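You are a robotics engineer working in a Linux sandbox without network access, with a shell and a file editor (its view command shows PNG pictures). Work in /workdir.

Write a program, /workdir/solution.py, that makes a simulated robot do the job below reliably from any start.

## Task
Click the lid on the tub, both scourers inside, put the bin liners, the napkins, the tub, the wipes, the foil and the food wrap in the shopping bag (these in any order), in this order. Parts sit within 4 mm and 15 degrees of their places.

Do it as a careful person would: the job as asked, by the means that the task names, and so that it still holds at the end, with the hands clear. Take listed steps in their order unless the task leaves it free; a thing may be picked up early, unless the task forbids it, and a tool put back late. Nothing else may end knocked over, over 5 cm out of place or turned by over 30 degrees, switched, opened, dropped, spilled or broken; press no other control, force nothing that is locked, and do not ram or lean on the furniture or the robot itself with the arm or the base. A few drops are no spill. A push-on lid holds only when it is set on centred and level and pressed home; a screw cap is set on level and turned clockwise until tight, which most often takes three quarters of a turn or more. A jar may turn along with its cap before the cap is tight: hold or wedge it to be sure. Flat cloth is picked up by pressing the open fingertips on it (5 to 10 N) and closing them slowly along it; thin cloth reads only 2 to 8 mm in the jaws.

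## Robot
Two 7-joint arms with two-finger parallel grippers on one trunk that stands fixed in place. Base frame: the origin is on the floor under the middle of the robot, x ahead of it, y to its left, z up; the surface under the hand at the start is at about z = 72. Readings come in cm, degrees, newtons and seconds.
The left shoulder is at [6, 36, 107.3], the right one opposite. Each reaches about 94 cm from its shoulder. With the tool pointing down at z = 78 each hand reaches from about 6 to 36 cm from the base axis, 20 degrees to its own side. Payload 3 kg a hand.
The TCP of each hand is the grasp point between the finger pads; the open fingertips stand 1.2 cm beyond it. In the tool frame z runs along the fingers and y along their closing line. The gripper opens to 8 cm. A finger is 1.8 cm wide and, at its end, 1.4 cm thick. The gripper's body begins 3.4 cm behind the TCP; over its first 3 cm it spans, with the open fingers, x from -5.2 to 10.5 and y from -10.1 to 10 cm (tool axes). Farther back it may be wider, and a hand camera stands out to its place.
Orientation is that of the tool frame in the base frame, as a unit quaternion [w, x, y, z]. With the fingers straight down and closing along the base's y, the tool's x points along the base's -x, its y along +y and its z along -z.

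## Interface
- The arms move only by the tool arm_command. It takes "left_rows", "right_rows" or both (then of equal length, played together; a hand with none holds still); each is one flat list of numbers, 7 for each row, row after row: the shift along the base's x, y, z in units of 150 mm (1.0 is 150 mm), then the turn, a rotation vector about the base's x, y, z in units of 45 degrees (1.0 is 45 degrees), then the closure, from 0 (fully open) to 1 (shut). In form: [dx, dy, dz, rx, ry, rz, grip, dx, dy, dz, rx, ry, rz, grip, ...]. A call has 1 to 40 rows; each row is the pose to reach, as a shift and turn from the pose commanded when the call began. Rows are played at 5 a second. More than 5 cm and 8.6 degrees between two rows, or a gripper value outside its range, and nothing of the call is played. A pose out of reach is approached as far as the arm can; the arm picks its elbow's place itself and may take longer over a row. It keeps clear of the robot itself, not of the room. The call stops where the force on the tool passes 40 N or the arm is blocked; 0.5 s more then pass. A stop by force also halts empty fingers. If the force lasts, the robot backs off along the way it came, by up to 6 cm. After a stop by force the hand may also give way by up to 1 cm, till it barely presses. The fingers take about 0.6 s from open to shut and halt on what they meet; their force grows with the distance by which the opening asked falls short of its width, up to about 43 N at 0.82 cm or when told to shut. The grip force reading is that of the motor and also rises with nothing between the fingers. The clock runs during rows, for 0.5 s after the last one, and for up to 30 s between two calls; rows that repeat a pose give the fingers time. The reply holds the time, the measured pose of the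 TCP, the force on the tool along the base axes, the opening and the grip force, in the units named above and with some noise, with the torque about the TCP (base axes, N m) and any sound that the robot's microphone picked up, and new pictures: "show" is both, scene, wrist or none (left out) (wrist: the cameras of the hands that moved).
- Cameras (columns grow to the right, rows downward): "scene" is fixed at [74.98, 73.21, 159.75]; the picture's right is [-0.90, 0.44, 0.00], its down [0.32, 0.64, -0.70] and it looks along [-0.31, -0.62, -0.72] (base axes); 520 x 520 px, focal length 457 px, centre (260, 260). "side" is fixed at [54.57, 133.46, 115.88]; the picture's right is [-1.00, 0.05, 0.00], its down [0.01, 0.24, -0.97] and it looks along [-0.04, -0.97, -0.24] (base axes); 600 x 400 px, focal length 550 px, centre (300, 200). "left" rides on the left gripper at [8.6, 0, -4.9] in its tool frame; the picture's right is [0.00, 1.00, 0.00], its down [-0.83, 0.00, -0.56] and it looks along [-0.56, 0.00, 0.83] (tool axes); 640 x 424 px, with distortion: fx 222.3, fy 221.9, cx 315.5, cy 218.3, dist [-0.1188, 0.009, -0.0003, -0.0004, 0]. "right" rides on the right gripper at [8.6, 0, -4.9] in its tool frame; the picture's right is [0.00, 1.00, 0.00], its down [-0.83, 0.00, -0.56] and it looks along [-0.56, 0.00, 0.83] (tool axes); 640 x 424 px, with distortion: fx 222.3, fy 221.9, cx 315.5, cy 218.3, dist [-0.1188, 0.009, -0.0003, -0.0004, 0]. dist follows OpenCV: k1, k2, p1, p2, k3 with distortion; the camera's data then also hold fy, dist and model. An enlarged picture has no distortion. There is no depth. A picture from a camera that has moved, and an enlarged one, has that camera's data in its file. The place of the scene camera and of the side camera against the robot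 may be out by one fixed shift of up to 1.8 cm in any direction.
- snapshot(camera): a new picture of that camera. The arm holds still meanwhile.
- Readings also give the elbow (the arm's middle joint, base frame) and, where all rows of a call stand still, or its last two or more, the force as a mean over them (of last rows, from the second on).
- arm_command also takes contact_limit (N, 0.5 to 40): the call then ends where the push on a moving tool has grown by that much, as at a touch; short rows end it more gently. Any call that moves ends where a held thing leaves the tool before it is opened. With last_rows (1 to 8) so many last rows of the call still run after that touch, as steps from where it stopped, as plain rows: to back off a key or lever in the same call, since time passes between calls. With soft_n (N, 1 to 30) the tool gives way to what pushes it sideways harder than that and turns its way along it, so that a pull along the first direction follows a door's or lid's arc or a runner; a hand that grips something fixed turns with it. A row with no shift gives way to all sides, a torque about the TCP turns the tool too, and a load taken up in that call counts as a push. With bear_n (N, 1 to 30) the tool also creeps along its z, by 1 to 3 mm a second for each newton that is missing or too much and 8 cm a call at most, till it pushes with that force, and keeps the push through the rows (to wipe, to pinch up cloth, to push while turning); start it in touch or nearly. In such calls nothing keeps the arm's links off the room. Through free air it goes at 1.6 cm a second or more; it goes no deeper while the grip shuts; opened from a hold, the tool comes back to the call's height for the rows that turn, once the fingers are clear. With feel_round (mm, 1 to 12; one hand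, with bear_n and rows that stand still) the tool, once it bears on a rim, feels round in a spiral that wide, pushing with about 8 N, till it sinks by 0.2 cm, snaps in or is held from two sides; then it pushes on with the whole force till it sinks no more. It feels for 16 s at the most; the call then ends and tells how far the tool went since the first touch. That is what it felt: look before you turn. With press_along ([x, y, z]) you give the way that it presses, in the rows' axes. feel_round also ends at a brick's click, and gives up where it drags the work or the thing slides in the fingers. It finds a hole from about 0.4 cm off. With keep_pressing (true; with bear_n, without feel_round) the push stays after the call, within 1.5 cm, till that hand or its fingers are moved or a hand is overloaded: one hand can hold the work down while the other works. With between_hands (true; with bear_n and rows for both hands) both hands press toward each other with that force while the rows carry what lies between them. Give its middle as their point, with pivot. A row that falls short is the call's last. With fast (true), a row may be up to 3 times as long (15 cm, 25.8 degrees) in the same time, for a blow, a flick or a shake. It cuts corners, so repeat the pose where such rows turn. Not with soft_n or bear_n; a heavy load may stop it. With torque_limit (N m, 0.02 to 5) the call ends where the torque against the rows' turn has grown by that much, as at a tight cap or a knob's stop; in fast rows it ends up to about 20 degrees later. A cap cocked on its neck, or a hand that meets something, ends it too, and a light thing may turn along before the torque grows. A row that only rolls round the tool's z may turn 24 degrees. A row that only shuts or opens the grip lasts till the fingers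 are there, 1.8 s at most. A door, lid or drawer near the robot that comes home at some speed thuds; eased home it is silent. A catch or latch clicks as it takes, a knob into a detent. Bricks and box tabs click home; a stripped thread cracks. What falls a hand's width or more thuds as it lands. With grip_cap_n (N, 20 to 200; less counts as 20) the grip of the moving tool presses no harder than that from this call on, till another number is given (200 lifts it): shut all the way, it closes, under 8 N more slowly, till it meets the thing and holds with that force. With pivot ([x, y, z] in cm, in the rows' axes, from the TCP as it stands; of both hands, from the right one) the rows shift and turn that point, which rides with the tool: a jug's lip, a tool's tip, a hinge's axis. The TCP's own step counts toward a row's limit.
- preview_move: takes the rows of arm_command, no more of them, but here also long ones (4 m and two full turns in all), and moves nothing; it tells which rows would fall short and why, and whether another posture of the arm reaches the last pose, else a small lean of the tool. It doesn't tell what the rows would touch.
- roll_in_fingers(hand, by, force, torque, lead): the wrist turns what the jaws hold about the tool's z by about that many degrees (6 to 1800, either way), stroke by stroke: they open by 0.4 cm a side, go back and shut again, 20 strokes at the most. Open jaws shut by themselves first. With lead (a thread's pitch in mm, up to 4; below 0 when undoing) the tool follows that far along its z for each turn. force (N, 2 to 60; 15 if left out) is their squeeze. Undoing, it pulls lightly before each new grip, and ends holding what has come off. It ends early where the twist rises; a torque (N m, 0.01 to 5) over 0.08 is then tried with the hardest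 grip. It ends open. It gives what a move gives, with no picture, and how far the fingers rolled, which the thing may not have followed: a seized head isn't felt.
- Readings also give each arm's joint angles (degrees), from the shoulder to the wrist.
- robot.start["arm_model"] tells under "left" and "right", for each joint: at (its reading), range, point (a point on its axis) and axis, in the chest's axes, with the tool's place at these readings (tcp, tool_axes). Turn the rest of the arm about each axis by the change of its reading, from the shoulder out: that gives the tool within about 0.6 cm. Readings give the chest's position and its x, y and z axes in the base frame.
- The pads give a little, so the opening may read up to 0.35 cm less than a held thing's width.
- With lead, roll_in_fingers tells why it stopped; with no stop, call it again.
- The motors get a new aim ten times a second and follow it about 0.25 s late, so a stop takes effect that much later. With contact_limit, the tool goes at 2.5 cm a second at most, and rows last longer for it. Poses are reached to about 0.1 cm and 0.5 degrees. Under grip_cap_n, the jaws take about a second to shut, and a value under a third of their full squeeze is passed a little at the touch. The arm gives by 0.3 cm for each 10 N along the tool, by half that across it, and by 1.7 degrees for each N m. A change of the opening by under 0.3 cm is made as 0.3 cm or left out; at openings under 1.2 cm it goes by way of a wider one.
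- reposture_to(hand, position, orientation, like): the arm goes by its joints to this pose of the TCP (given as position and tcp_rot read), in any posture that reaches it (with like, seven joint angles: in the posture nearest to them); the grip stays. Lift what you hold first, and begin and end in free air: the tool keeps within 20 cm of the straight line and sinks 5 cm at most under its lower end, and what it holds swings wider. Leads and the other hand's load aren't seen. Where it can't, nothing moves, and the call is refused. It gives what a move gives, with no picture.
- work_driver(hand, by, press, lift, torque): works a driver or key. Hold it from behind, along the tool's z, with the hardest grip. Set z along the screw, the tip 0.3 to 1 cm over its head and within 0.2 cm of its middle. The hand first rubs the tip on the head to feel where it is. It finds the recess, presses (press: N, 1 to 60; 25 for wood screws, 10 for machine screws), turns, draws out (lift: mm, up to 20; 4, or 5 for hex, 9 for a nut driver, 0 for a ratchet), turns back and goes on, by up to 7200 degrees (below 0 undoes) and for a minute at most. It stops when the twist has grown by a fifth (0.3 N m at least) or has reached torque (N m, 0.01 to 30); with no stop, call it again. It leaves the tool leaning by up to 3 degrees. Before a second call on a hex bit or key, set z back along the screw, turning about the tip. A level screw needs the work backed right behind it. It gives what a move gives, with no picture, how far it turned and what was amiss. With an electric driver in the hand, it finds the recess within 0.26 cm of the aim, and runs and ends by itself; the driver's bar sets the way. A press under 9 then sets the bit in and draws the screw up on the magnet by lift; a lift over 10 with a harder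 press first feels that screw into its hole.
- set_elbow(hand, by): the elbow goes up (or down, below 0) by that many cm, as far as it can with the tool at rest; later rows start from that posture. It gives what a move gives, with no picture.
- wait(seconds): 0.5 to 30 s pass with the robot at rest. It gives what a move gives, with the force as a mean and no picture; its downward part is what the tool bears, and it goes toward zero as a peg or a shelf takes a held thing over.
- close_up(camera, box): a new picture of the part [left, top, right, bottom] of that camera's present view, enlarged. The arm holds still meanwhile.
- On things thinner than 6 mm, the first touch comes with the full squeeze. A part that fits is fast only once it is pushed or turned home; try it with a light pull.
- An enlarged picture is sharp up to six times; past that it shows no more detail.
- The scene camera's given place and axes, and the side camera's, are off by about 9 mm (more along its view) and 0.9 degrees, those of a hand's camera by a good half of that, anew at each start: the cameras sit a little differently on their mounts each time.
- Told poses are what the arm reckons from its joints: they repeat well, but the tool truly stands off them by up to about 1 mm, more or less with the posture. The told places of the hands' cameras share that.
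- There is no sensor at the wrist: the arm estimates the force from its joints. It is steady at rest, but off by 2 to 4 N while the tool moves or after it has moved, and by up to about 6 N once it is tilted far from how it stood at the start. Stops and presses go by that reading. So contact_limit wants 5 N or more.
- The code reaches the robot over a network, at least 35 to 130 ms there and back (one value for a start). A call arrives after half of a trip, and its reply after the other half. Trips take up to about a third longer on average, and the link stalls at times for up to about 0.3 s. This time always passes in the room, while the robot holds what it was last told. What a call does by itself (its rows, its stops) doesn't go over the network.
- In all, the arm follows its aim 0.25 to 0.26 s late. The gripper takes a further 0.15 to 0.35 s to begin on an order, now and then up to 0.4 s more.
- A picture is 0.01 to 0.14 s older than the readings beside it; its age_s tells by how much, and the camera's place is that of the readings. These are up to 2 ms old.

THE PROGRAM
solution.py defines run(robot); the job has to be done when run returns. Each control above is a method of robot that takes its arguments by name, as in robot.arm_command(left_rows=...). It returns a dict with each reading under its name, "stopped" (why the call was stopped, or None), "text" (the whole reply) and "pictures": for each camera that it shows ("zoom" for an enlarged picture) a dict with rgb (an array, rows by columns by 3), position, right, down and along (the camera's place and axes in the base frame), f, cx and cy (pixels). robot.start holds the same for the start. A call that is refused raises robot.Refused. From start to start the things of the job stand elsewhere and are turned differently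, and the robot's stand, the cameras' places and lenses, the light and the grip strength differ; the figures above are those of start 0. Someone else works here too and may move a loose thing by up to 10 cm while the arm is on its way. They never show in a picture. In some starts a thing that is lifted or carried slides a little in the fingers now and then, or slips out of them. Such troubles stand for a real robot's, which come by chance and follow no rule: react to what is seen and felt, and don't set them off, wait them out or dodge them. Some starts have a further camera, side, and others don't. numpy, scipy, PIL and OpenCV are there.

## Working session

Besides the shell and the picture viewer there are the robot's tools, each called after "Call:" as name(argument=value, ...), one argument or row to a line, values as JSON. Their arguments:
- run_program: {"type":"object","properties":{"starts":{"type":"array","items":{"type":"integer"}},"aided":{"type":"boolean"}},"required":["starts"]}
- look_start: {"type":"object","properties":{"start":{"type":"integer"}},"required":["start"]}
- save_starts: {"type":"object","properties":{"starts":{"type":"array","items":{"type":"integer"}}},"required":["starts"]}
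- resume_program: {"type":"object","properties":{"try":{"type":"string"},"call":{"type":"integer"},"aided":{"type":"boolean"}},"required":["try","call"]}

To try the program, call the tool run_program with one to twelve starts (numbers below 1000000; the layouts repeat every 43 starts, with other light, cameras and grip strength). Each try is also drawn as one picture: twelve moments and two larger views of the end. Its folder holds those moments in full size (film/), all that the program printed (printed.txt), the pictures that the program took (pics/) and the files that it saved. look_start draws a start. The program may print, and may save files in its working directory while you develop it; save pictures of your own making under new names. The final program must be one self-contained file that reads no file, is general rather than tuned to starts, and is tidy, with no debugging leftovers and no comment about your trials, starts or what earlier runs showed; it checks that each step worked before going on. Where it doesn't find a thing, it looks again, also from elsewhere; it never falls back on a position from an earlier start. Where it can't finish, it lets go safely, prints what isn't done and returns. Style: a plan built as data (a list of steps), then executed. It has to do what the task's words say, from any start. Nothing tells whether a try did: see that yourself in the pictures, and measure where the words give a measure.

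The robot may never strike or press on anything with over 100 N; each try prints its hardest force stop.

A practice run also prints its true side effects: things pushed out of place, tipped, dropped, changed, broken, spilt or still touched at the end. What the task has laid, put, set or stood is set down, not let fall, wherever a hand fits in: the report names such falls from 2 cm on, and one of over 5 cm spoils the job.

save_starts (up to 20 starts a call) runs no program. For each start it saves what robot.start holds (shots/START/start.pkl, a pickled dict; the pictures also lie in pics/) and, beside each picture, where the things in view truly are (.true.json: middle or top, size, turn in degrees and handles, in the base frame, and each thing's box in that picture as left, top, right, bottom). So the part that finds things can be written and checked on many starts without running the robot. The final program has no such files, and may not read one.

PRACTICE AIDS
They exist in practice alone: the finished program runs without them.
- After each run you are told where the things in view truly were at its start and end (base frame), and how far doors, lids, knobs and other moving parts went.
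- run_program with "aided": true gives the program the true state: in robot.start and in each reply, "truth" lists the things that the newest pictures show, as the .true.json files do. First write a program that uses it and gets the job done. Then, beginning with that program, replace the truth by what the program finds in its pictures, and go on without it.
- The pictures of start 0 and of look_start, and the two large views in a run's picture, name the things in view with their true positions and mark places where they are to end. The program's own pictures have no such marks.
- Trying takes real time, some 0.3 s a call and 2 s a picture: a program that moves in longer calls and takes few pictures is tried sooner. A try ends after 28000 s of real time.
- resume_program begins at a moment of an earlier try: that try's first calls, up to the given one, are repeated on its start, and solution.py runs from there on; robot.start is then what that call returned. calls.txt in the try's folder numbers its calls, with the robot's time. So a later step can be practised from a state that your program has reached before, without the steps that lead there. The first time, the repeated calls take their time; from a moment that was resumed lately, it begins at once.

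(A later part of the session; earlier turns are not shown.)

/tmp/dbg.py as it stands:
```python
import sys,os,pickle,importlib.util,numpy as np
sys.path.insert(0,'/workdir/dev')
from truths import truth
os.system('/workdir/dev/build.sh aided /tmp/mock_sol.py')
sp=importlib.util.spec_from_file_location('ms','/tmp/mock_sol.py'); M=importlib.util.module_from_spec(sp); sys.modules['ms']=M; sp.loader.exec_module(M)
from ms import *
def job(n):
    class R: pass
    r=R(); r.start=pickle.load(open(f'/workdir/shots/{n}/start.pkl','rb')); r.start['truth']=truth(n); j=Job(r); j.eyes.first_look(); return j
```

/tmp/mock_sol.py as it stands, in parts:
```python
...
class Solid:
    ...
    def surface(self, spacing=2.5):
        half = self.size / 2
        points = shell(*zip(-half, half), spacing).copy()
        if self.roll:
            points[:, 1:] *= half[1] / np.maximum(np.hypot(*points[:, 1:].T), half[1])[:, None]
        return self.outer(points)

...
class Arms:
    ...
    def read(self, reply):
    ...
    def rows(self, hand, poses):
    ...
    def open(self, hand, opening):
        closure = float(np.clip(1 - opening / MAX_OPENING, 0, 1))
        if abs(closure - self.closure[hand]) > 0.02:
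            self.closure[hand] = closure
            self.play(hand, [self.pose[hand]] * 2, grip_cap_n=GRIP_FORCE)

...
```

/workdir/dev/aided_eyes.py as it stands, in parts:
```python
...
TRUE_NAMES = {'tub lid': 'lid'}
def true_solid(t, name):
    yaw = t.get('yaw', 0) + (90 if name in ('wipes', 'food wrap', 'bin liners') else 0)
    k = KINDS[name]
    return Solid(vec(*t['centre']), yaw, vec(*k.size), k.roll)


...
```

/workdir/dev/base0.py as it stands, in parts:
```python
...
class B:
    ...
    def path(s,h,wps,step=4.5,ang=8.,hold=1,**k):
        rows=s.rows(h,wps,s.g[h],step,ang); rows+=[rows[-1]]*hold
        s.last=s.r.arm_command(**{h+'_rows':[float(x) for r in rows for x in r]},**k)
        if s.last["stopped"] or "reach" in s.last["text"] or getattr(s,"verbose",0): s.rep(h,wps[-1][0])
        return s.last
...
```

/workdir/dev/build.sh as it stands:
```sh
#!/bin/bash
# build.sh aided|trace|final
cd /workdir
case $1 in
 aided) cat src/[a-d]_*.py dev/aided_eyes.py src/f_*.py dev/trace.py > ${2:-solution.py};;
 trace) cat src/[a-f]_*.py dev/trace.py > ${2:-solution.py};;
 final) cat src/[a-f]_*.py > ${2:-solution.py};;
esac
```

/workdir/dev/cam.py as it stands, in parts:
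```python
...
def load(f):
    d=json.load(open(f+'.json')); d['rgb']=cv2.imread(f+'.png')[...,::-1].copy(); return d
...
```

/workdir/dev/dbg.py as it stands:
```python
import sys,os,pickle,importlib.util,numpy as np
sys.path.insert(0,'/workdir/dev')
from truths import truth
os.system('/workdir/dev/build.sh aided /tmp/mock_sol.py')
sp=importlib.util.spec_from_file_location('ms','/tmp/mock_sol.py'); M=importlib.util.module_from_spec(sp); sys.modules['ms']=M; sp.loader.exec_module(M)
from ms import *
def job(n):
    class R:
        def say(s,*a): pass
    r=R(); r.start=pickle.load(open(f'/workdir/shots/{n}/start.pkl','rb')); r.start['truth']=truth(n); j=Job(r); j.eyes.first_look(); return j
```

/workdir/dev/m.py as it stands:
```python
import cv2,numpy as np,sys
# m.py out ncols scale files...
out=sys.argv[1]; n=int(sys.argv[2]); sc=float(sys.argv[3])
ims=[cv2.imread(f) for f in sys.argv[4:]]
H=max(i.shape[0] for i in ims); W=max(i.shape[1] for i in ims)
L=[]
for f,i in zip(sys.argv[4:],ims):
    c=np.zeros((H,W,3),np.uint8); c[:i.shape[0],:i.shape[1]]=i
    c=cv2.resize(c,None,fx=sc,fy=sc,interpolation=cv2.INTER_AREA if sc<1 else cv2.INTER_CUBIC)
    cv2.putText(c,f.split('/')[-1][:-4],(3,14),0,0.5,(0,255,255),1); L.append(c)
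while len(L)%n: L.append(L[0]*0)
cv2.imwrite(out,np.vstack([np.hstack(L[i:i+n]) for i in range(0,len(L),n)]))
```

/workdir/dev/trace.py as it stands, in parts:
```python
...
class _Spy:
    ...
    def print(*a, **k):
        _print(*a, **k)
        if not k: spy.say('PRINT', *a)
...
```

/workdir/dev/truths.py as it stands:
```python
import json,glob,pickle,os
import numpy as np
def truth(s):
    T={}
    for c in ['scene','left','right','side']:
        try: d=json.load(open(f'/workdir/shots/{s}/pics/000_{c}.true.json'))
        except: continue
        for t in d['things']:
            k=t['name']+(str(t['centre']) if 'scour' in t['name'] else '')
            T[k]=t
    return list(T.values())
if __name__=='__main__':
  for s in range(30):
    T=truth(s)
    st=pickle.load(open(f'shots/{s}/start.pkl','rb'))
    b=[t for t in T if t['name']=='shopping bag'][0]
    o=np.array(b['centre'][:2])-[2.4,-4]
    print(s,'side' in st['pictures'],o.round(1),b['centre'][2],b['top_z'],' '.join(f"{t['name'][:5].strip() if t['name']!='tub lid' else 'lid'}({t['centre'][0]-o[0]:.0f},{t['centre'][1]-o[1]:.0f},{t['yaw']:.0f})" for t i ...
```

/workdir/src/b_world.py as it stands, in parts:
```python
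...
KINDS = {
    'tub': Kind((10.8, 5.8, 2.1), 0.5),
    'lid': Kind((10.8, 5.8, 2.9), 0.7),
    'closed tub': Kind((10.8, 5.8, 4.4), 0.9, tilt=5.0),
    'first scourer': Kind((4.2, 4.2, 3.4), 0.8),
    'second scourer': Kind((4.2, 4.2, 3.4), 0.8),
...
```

View /tmp/a.png

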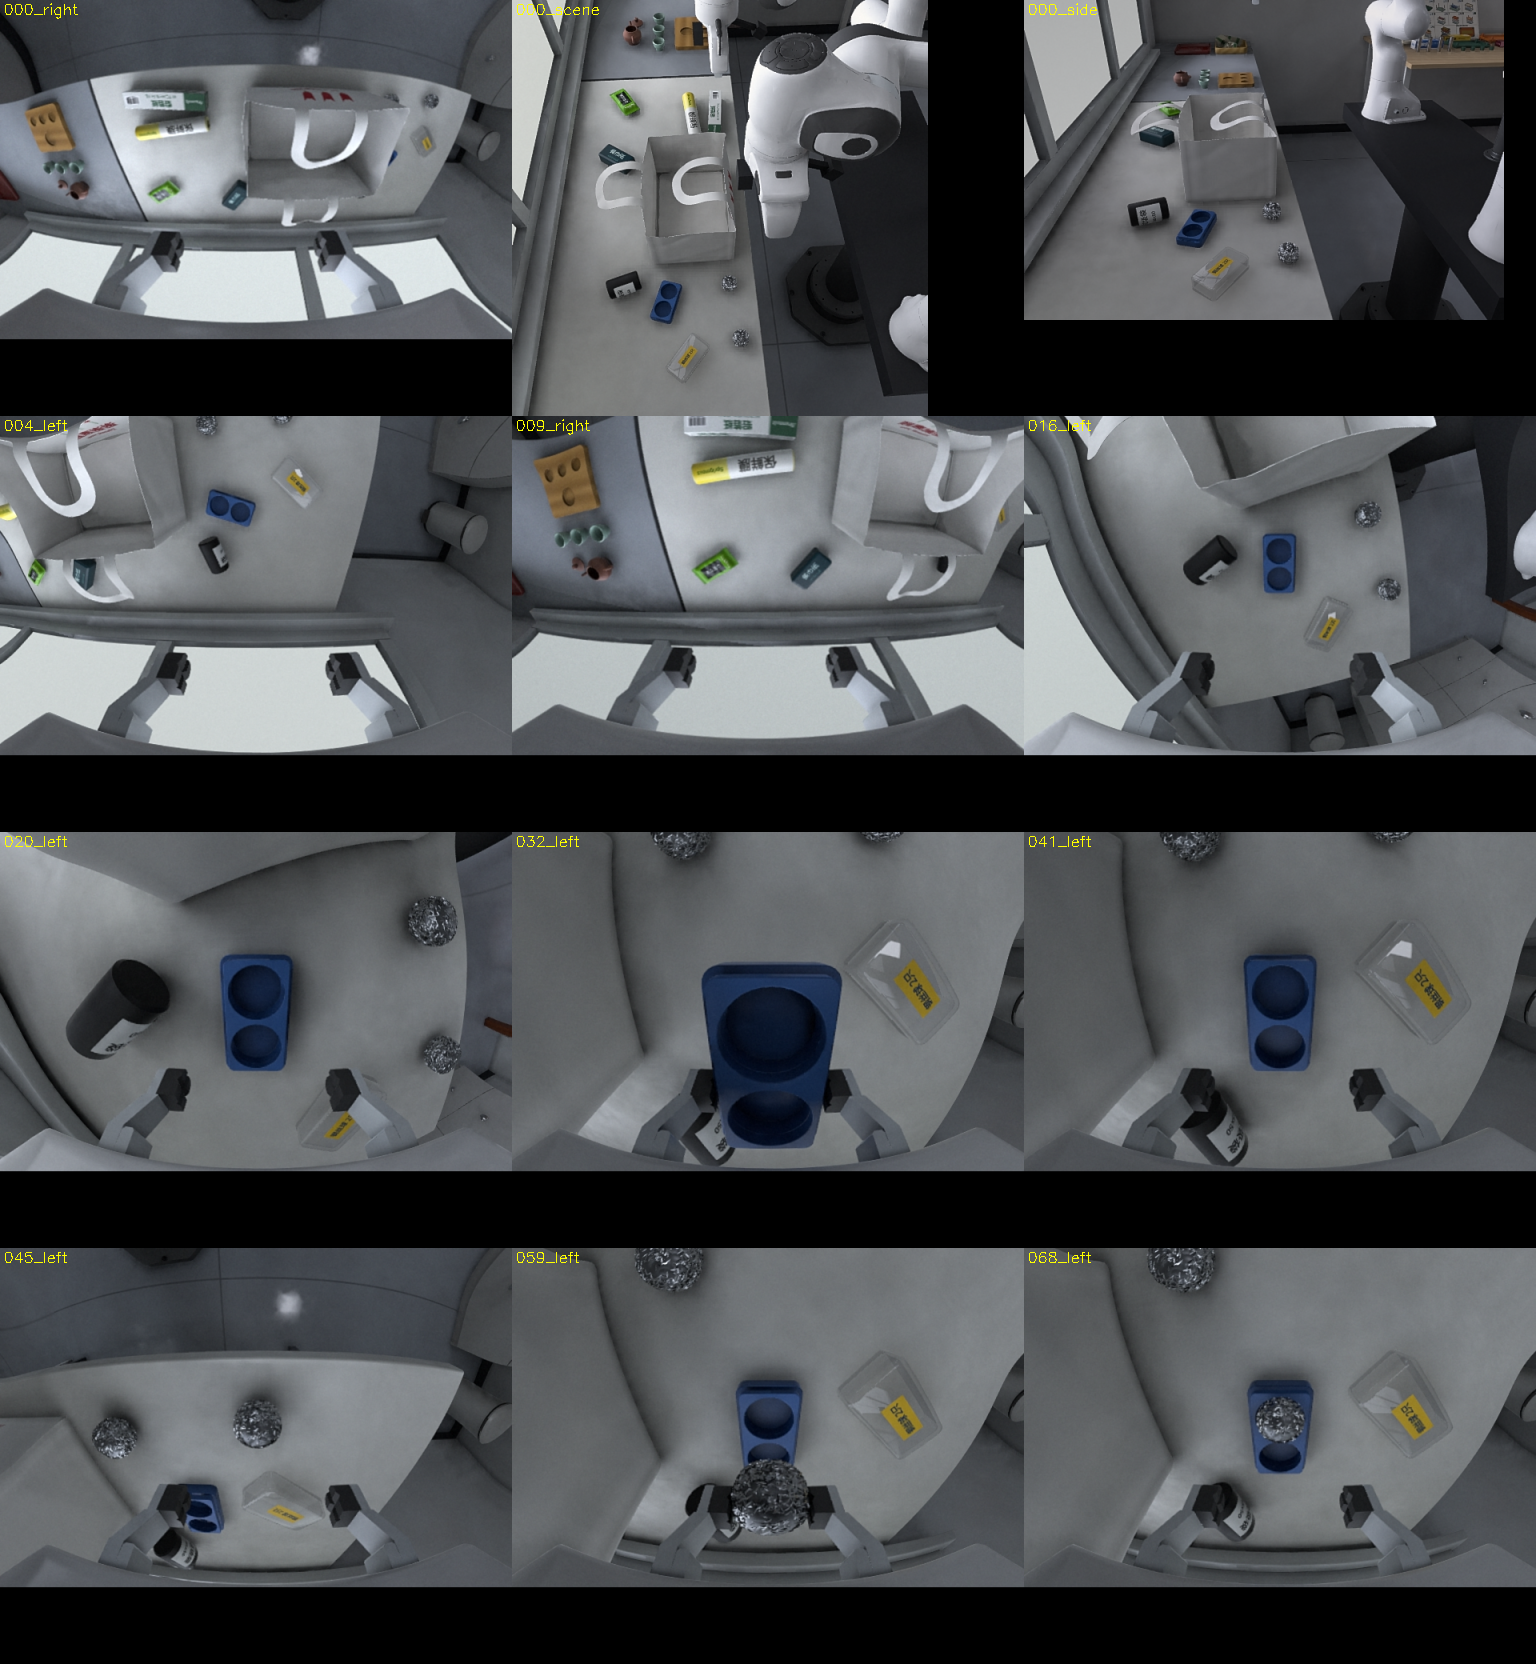

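```bash
cd /workdir; python3 dev/m.py /tmp/a.png 5 0.55 $(ls runs/029_start12/pics/*.png | sed -n '14,48p')
```

```text
(no output)
```

View /tmp/a.png

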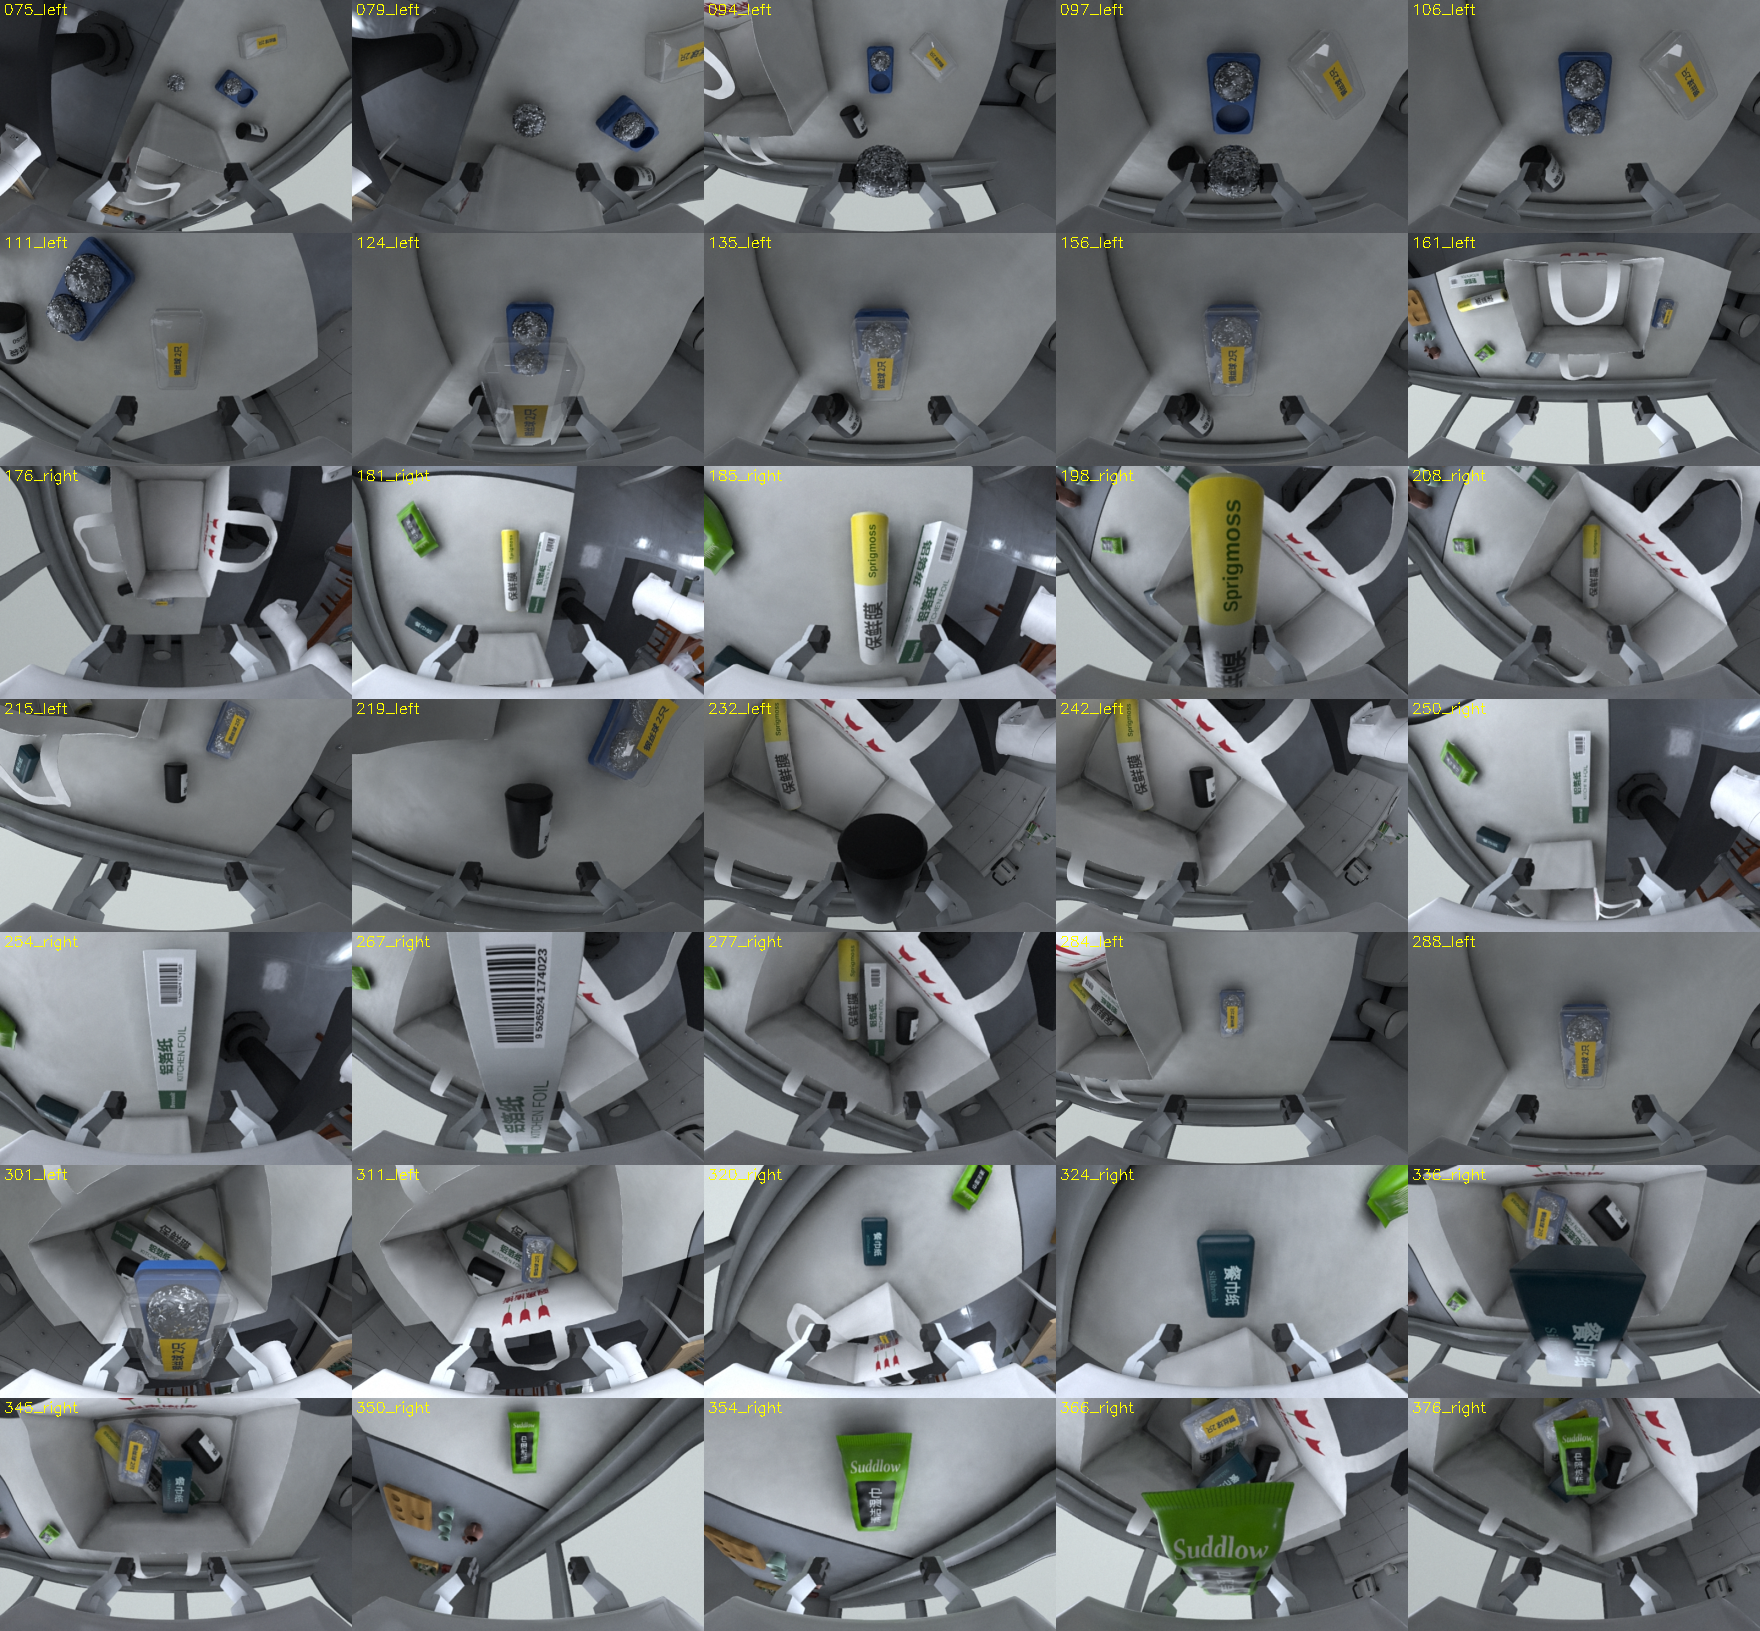

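```bash
cd /workdir; cat > dev/ds.py <<'E'
# dataset of wrist pictures with truth
import glob,pickle,json,os,cv2,numpy as np,sys
sys.path.insert(0,'/workdir/dev')
from truths import truth
def run_shots(d):
    S=pickle.load(open(d+'/shots.pkl','rb')); F=[f for f in sorted(glob.glob(d+'/pics/*.png')) if '/000_' not in f]
    F.sort(key=lambda f:int(os.path.basename(f).split('_')[0]))
    for s,f in zip(S,F): s['file']=f; s['start']=int(d.split('start')[-1]); s['run']=d
    return S[:len(F)]
def pic(s):
    return dict(s['cam'],rgb=cv2.imread(s['file'])[...,::-1].copy())
def start(n): return pickle.load(open(f'/workdir/shots/{n}/start.pkl','rb'))
E
python3 - <<'E'
import sys; sys.path.insert(0,'/workdir/dev')
from ds import *
for d in sorted(glob.glob('/workdir/runs/0*')):
    if os.path.exists(d+'/shots.pkl'):
        S=run_shots(d); print(d[-12:],len(S),end='; ')
L=[]
for n in (0,1,2,3,4,5):
    s=start(n)
    for h in('left','right'):
        im=s['pictures'][h]['rgb'][270:370,160:480,::-1]
        L.append(cv2.resize(im,None,fx=2.8,fy=2.8,interpolation=cv2.INTER_CUBIC))
cv2.imwrite('/tmp/a.png',np.vstack([np.hstack(L[i:i+2]) for i in range(0,len(L),2)]))
print({k:v for k,v in s['pictures']['left'].items() if k!='rgb'})
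for n in range(6): p=start(n)['pictures']; print([(p[h]['f'],p[h]['fy'],p[h]['cx'],p[h]['cy'],p[h]['dist'],p[h]['rgb'].shape) for h in('left','right')])
E
```

```text
s/010_start0 55; s/010_start1 59; /010_start10 59; /010_start14 88; /010_start17 64; /010_start27 61; s/010_start3 78; s/010_start8 61; s/011_start0 2; s/011_start1 10; /011_start15 10; s/011_start2 10; /011_start22 10; s/011_start3 10; s/011_start4 6; s/011_start6 7; s/011_start7 10; s/011_start8 10; s/012_start0 29; s/012_start1 28; s/012_start3 28; s/012_start4 28; s/012_start6 26; s/012_start8 26; s/014_start1 57; /014_start14 63; /014_start17 52; s/014_start2 25; s/014_start4 47; s/014_start8 48; s/014_start9 59; s/029_start1 49; /029_start11 43; /029_start12 44; s/029_start2 48; s/029_start5 48; s/029_start8 48; s/033_start1 15; s/033_start2 15; s/033_start8 3; s/038_start1 25; s/038_start2 17; s/038_start3 23; s/038_start8 26; {'position': array([ 55.52,  15.31, 124.42]), 'right': array([1.1e-03, 1.0e+00, 1.0e-04]), 'down': array([ 0.8272, -0.001 ,  0.5618]), 'along': array([ 5.618e-01, -5.000e-04, -8.272e-01]), 'f': 222.3, 'cx': 315.5, 'cy': 218.3, 'fy': 221.9, 'dist': array([-0.1188,  0.009 , -0.0003, -0.0004,  0.    ]), 'model': 'radial', 'age_s': 0.035}
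[(222.3, 221.9, 315.5, 218.3, array([-0.1188,  0.009 , -0.0003, -0.0004,  0.    ]), (424, 640, 3)), (222.3, 221.9, 315.5, 218.3, array([-0.1188,  0.009 , -0.0003, -0.0004,  0.    ]), (424, 640, 3))]
[(222.3, 221.9, 315.5, 218.3, array([-0.1188,  0.009 , -0.0003, -0.0004,  0.    ]), (424, 640, 3)), (222.3, 221.9, 315.5, 218.3, array([-0.1188,  0.009 , -0.0003, -0.0004,  0.    ]), (424, 640, 3))]
[(222.3, 221.9, 315.5, 218.3, array([-0.1188,  0.009 , -0.0003, -0.0004,  0.    ]), (424, 640, 3)), (222.3, 221.9, 315.5, 218.3, array([-0.1188,  0.009 , -0.0003, -0.0004,  0.    ]), (424, 640, 3))]
[(222.3, 221.9, 315.5, 218.3, array([-0.1188,  0.009 , -0.0003, -0.0004,  0.    ]), (424, 640, 3)), (222.3, 221.9, 315.5, 218.3, array([-0.1188,  0.009 , -0.0003, -0.0004,  0.    ]), (424, 640, 3))]
[(222.3, 221.9, 315.5, 218.3, array([-0.1188,  0.009 , -0.0003, -0.0004,  0.    ]), (424, 640, 3)), (222.3, 221.9, 315.5, 218.3, array([-0.1188,  0.009 , -0.0003, -0.0004,  0.    ]), (424, 640, 3))]
[(222.3, 221.9, 315.5, 218.3, array([-0.1188,  0.009 , -0.0003, -0.0004,  0.    ]), (424, 640, 3)), (222.3, 221.9, 315.5, 218.3, array([-0.1188,  0.009 , -0.0003, -0.0004,  0.    ]), (424, 640, 3))]
```

View /tmp/a.png

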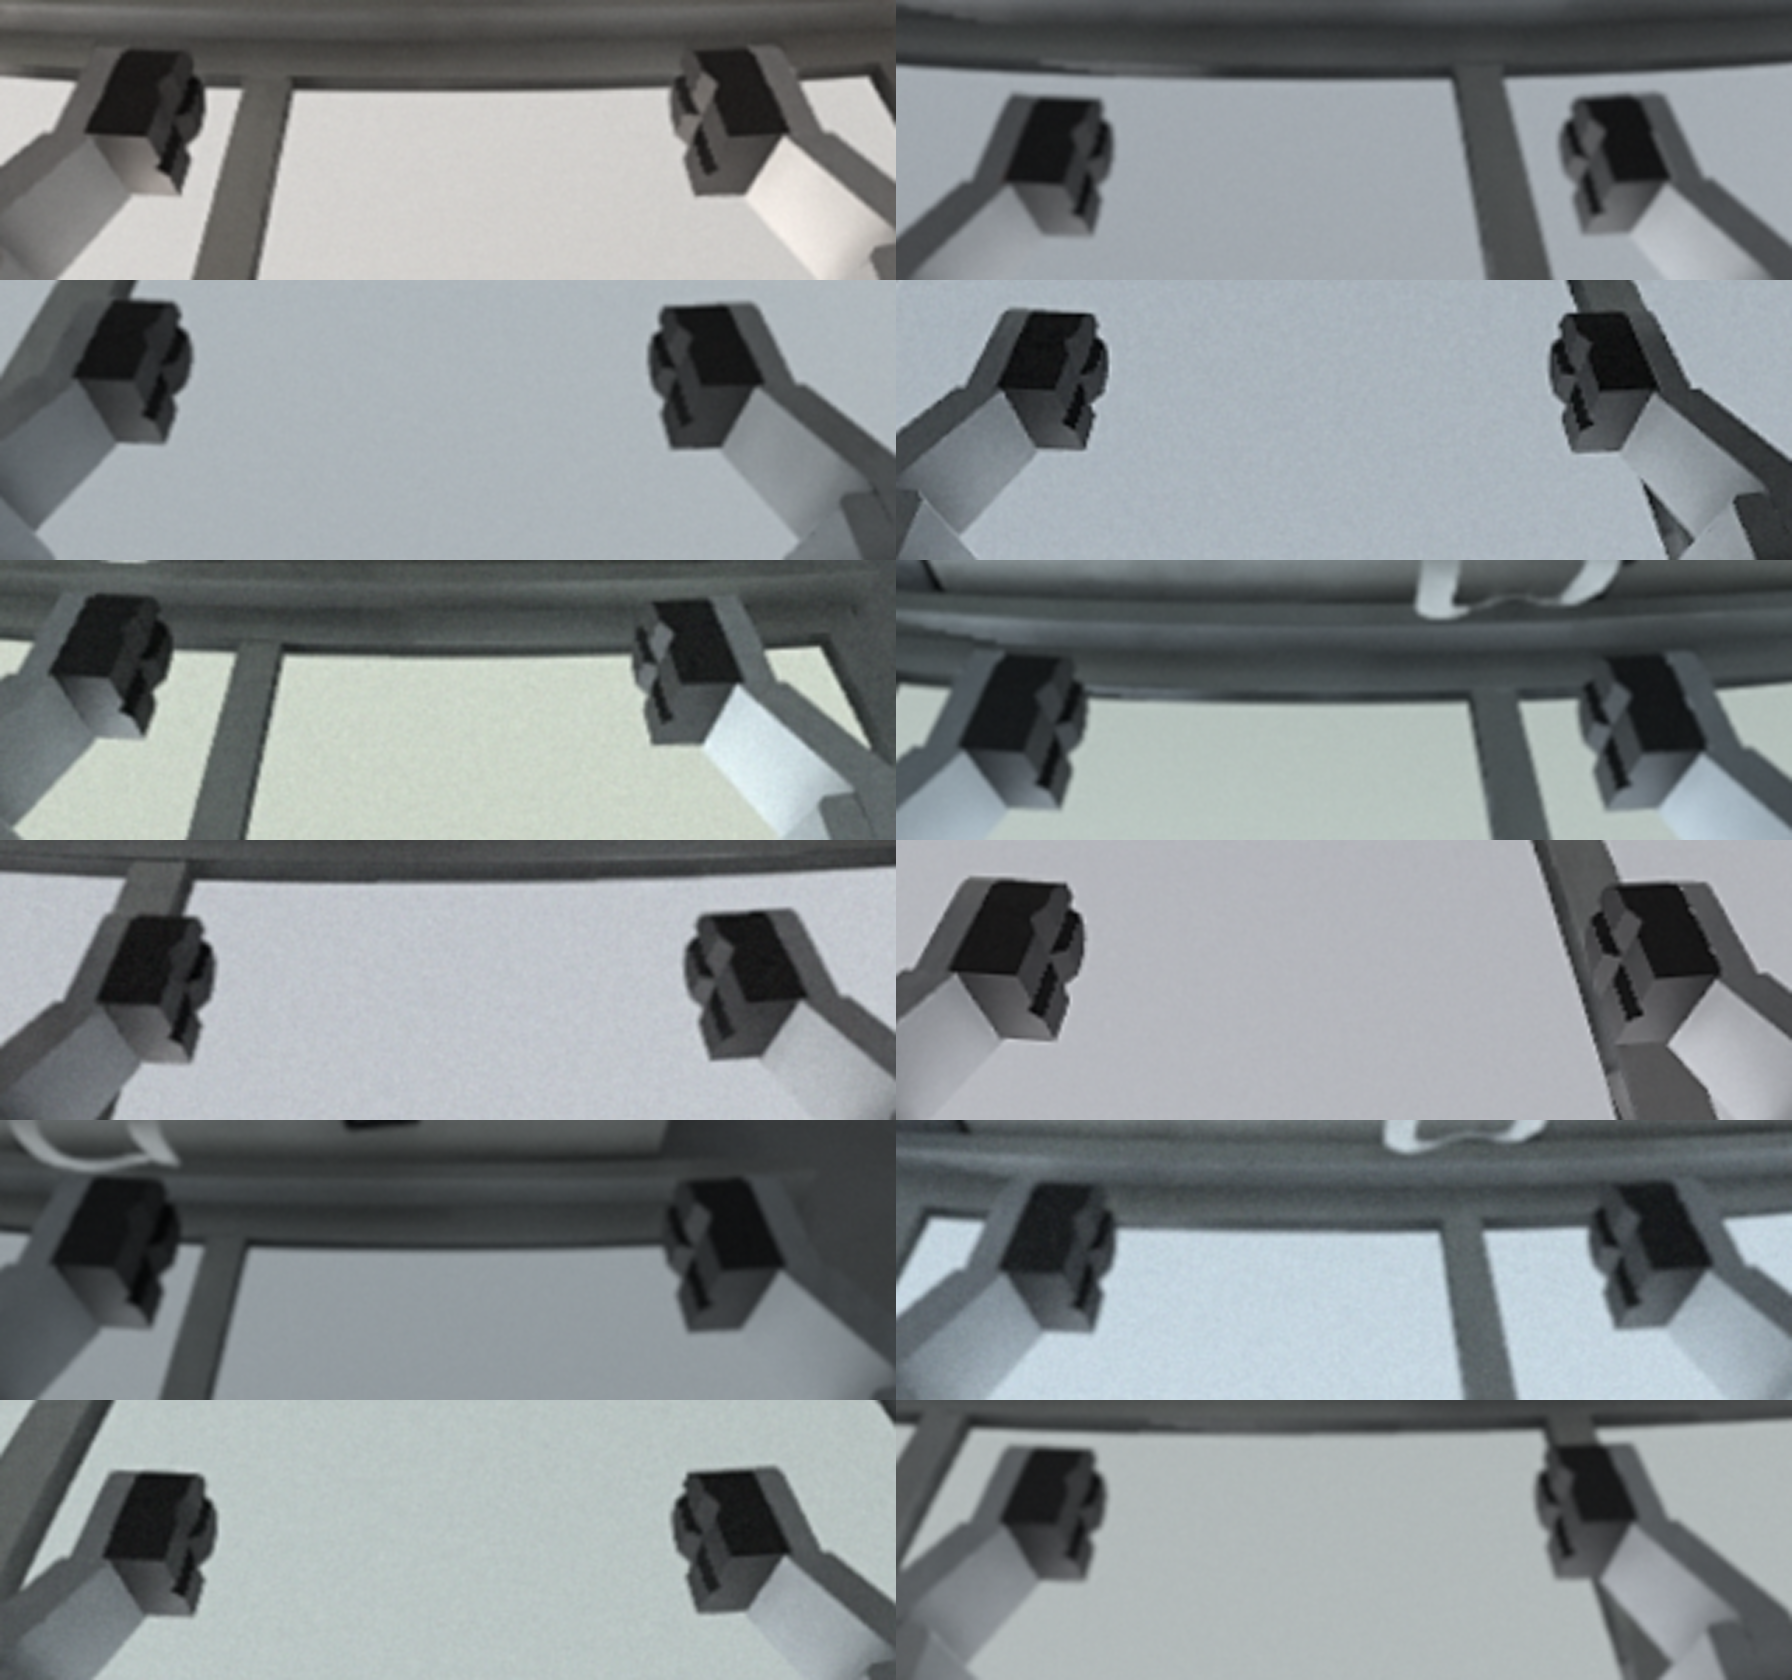

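```bash
cd /workdir; export OMP_NUM_THREADS=1; cat > /tmp/s1.py <<'E'
exec(open('/workdir/dev/dbg.py').read())
from ds import *
import collections
def proj(p,P):
    R=np.array([p['right'],p['down'],p['along']]); q=(P-p['position'])@R.T
    if q[:,2].min()<1: return None
    K=np.array([[p['f'],0,p['cx']],[0,p['fy'],p['cy']],[0,0,1]])
    return cv2.projectPoints(q,np.zeros(3),np.zeros(3),K,np.array(p['dist']))[0][:,0]
D=collections.defaultdict(list); crops=collections.defaultdict(list)
for d in sorted(glob.glob('/workdir/runs/01[024]_*')+glob.glob('/workdir/runs/029_*')):
    for s in run_shots(d):
        if s['load'] or not s['truth']: continue
        p=pic(s); im=p['rgb']
        for t in s['truth']:
            n=TRUE_NAMES.get(t['name'],t['name']); n='first scourer' if 'scour' in n else n
            if n not in KINDS or n in s['packed']: continue
            c=np.array(t['centre']); uv=proj(p,c[None])
            if uv is None: continue
            u,v=uv[0]; dist=np.linalg.norm(c-p['position'])
            if not(60<u<580 and 50<v<280): continue
            r=int(222*(KINDS[n].size[0]/2+2)/dist)
            cr=cv2.getRectSubPix(im,(2*r,2*r),(u,v)); crops[n].append((s['start'],dist,cv2.resize(cr,(128,128),interpolation=cv2.INTER_AREA if r>64 else cv2.INTER_CUBIC)))
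rng=np.random.default_rng(1); rows=[]
for n,L in crops.items():
    idx=rng.choice(len(L),14,replace=False); rows.append(np.hstack([L[i][2] for i in sorted(idx,key=lambda i:L[i][1])]))
    if n in('foil','food wrap','lid','bin liners'): idx=rng.choice(len(L),14,replace=False); rows.append(np.hstack([L[i][2] for i in sorted(idx,key=lambda i:L[i][1])]))
    print(n,len(L))
cv2.imwrite('/tmp/a.png',np.vstack(rows)[...,::-1])
E
python3 /tmp/s1.py
```

```text
tub 586
first scourer 1062
lid 512
napkins 464
wipes 413
food wrap 121
bin liners 165
foil 147
```

View /tmp/a.png

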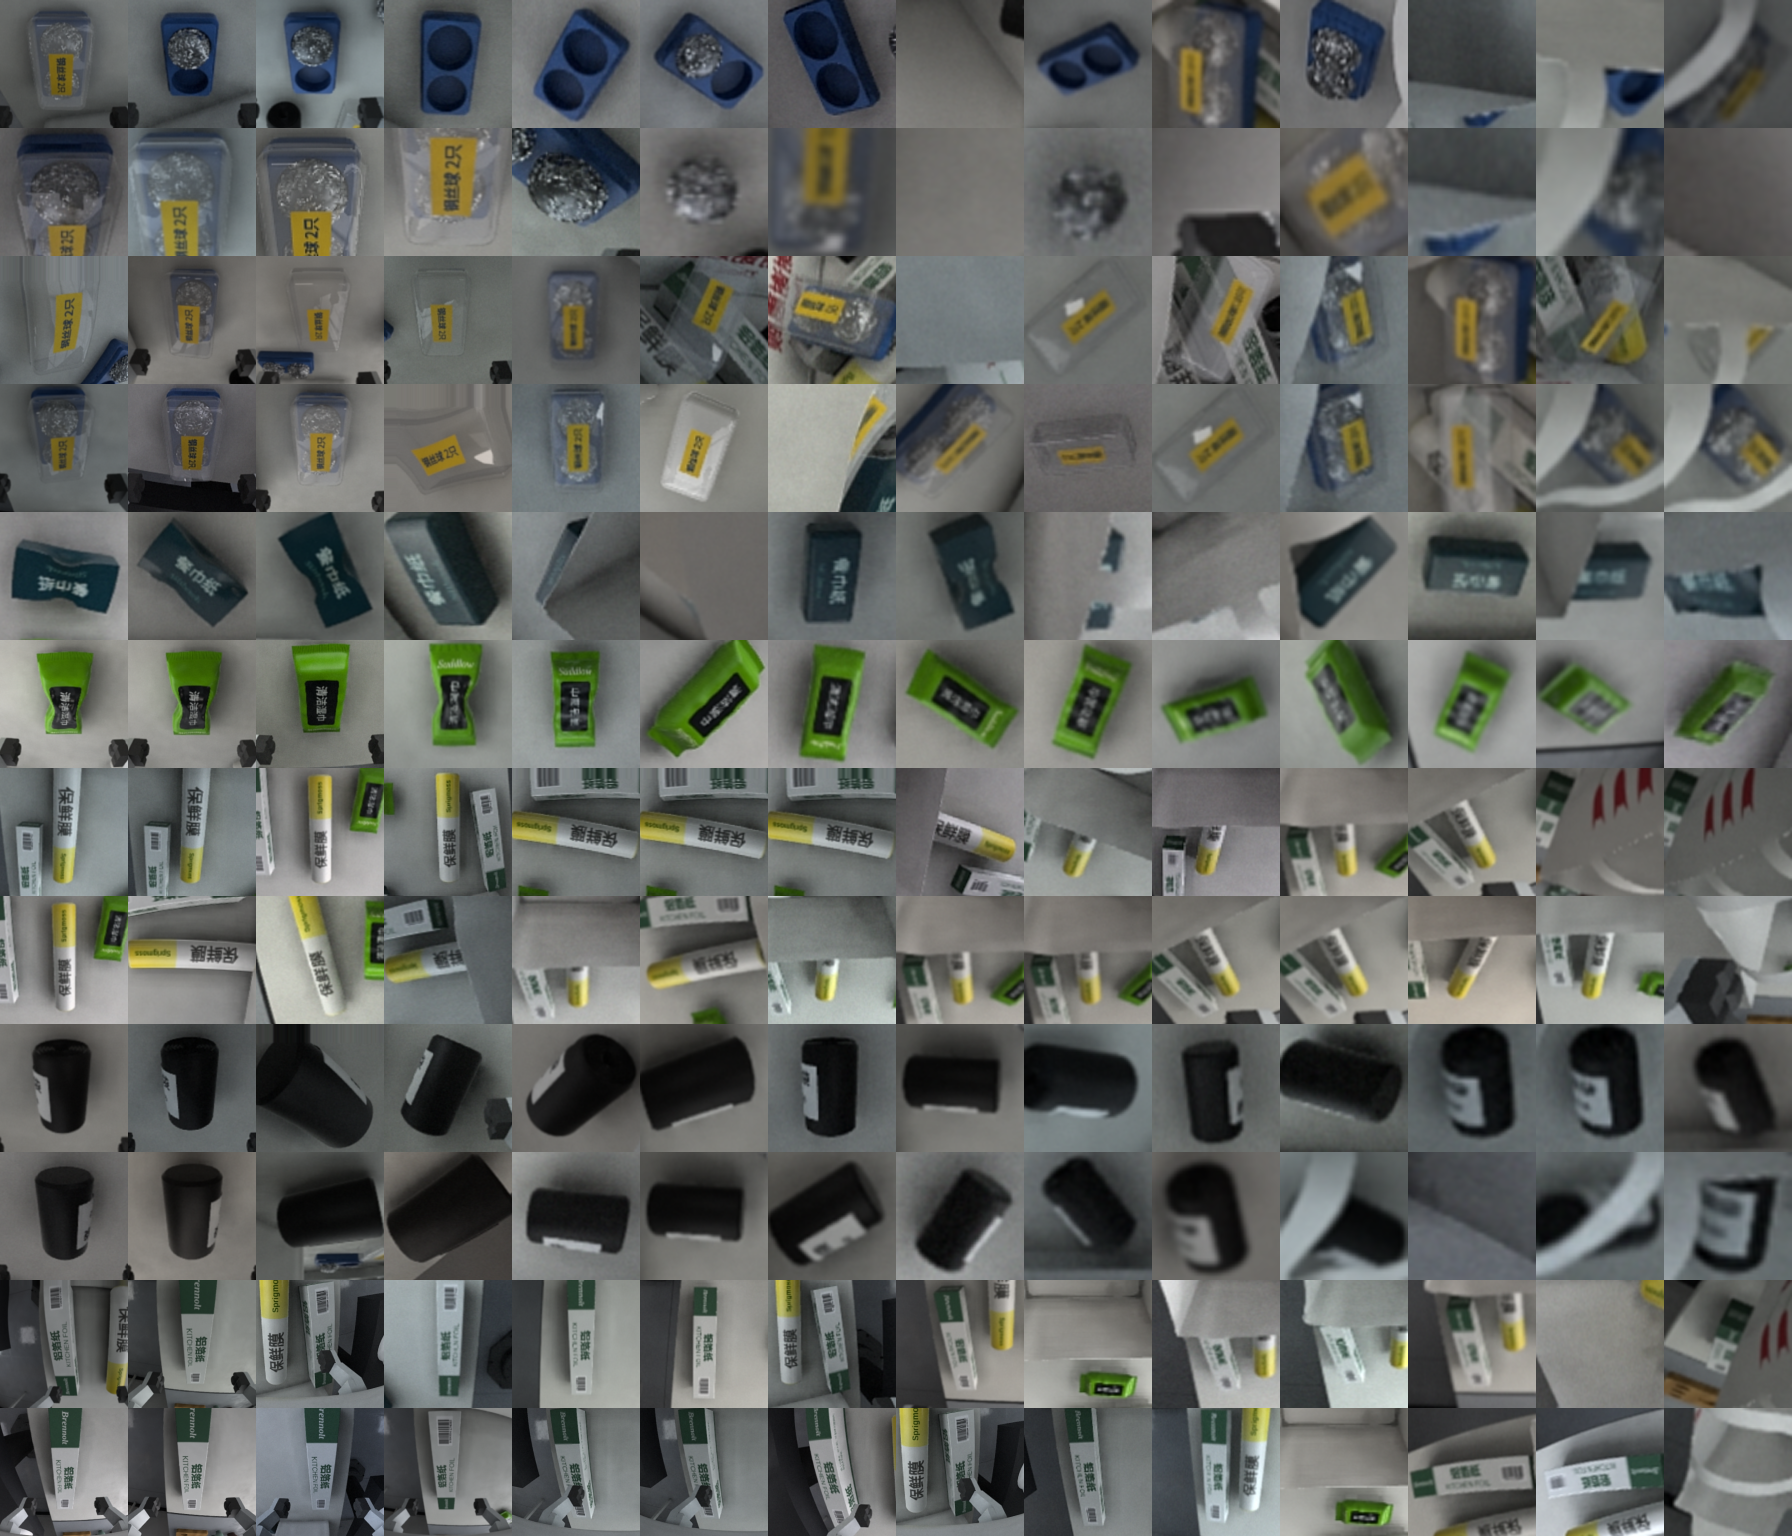

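```bash
cd /workdir; export OMP_NUM_THREADS=1; cat > /tmp/s2.py <<'E'
exec(open('/tmp/s1.py').read().split("D=coll")[0])
N=['tub','lid','napkins','wipes','food wrap','foil','bin liners','first scourer']
H={n:np.zeros((160,160)) for n in N}; H2={n:np.zeros((160,160)) for n in N}; whites=[]
for d in sorted(glob.glob('/workdir/runs/01[024]_*')+glob.glob('/workdir/runs/029_*')):
    for s in run_shots(d)[:36]:
        if s['load'] or not s['truth']: continue
        p=pic(s); im=cv2.GaussianBlur(p['rgb'].astype(np.float32),(0,0),.8)+4
        lg=np.log(im); sub=lg[:280:4,::4].reshape(-1,3); L=sub.mean(1); sub=sub[L>np.percentile(L,40)]
        w=np.median(sub-sub.mean(1,keepdims=True),0)+np.median(sub.mean(1)); whites.append(np.exp(w)); lg=lg-w
        for t in s['truth']:
            n=TRUE_NAMES.get(t['name'],t['name']); n='first scourer' if 'scour' in n else n
            if n not in N or n not in s['loose'] or 'corners' in t: continue
            so=true_solid(t,n)
            if np.linalg.norm(so.centre-p['position'])>32: continue
            uv=proj(p,so.surface(2.))
            if uv is None: continue
            m=np.zeros(im.shape[:2],np.uint8); cv2.fillConvexPoly(m,cv2.convexHull(uv.astype(np.int32)),1); m[280:]=0
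            q=lg[m>0]
            if len(q)<100: continue
            a=q[:,0]-q[:,1]; b=q[:,2]-q[:,1]
            H[n]+=np.histogram2d(b,a,160,[[-2,2],[-2,2]])[0]/len(q); H2[n]+=np.histogram2d(q.mean(1),np.hypot(a,b),160,[[-3,1],[0,2]])[0]/len(q)
def show(h,n,z):
    h=np.log1p(h/h.sum()*2e4); h=cv2.resize(cv2.applyColorMap((h/h.max()*255).astype(np.uint8),cv2.COLORMAP_TURBO),(400,400),interpolation=0)
    for k in range(0,400,50): h[k,::3]=200; h[::3,k]=200
    cv2.putText(h,n,(4,14),0,.6,(255,255,255),1); return h
A=[show(H[n],n,0) for n in N]+[show(H2[n],n,0) for n in N]
cv2.imwrite('/tmp/a.png',np.vstack([np.hstack(A[i:i+4]) for i in range(0,16,4)]))
print(np.percentile(np.array(whites).mean(1),[0,5,50,95,100]))
E
python3 /tmp/s2.py
```

```text
[ 70.6808548   94.81288757 123.21709442 153.88401642 206.81611633]
```

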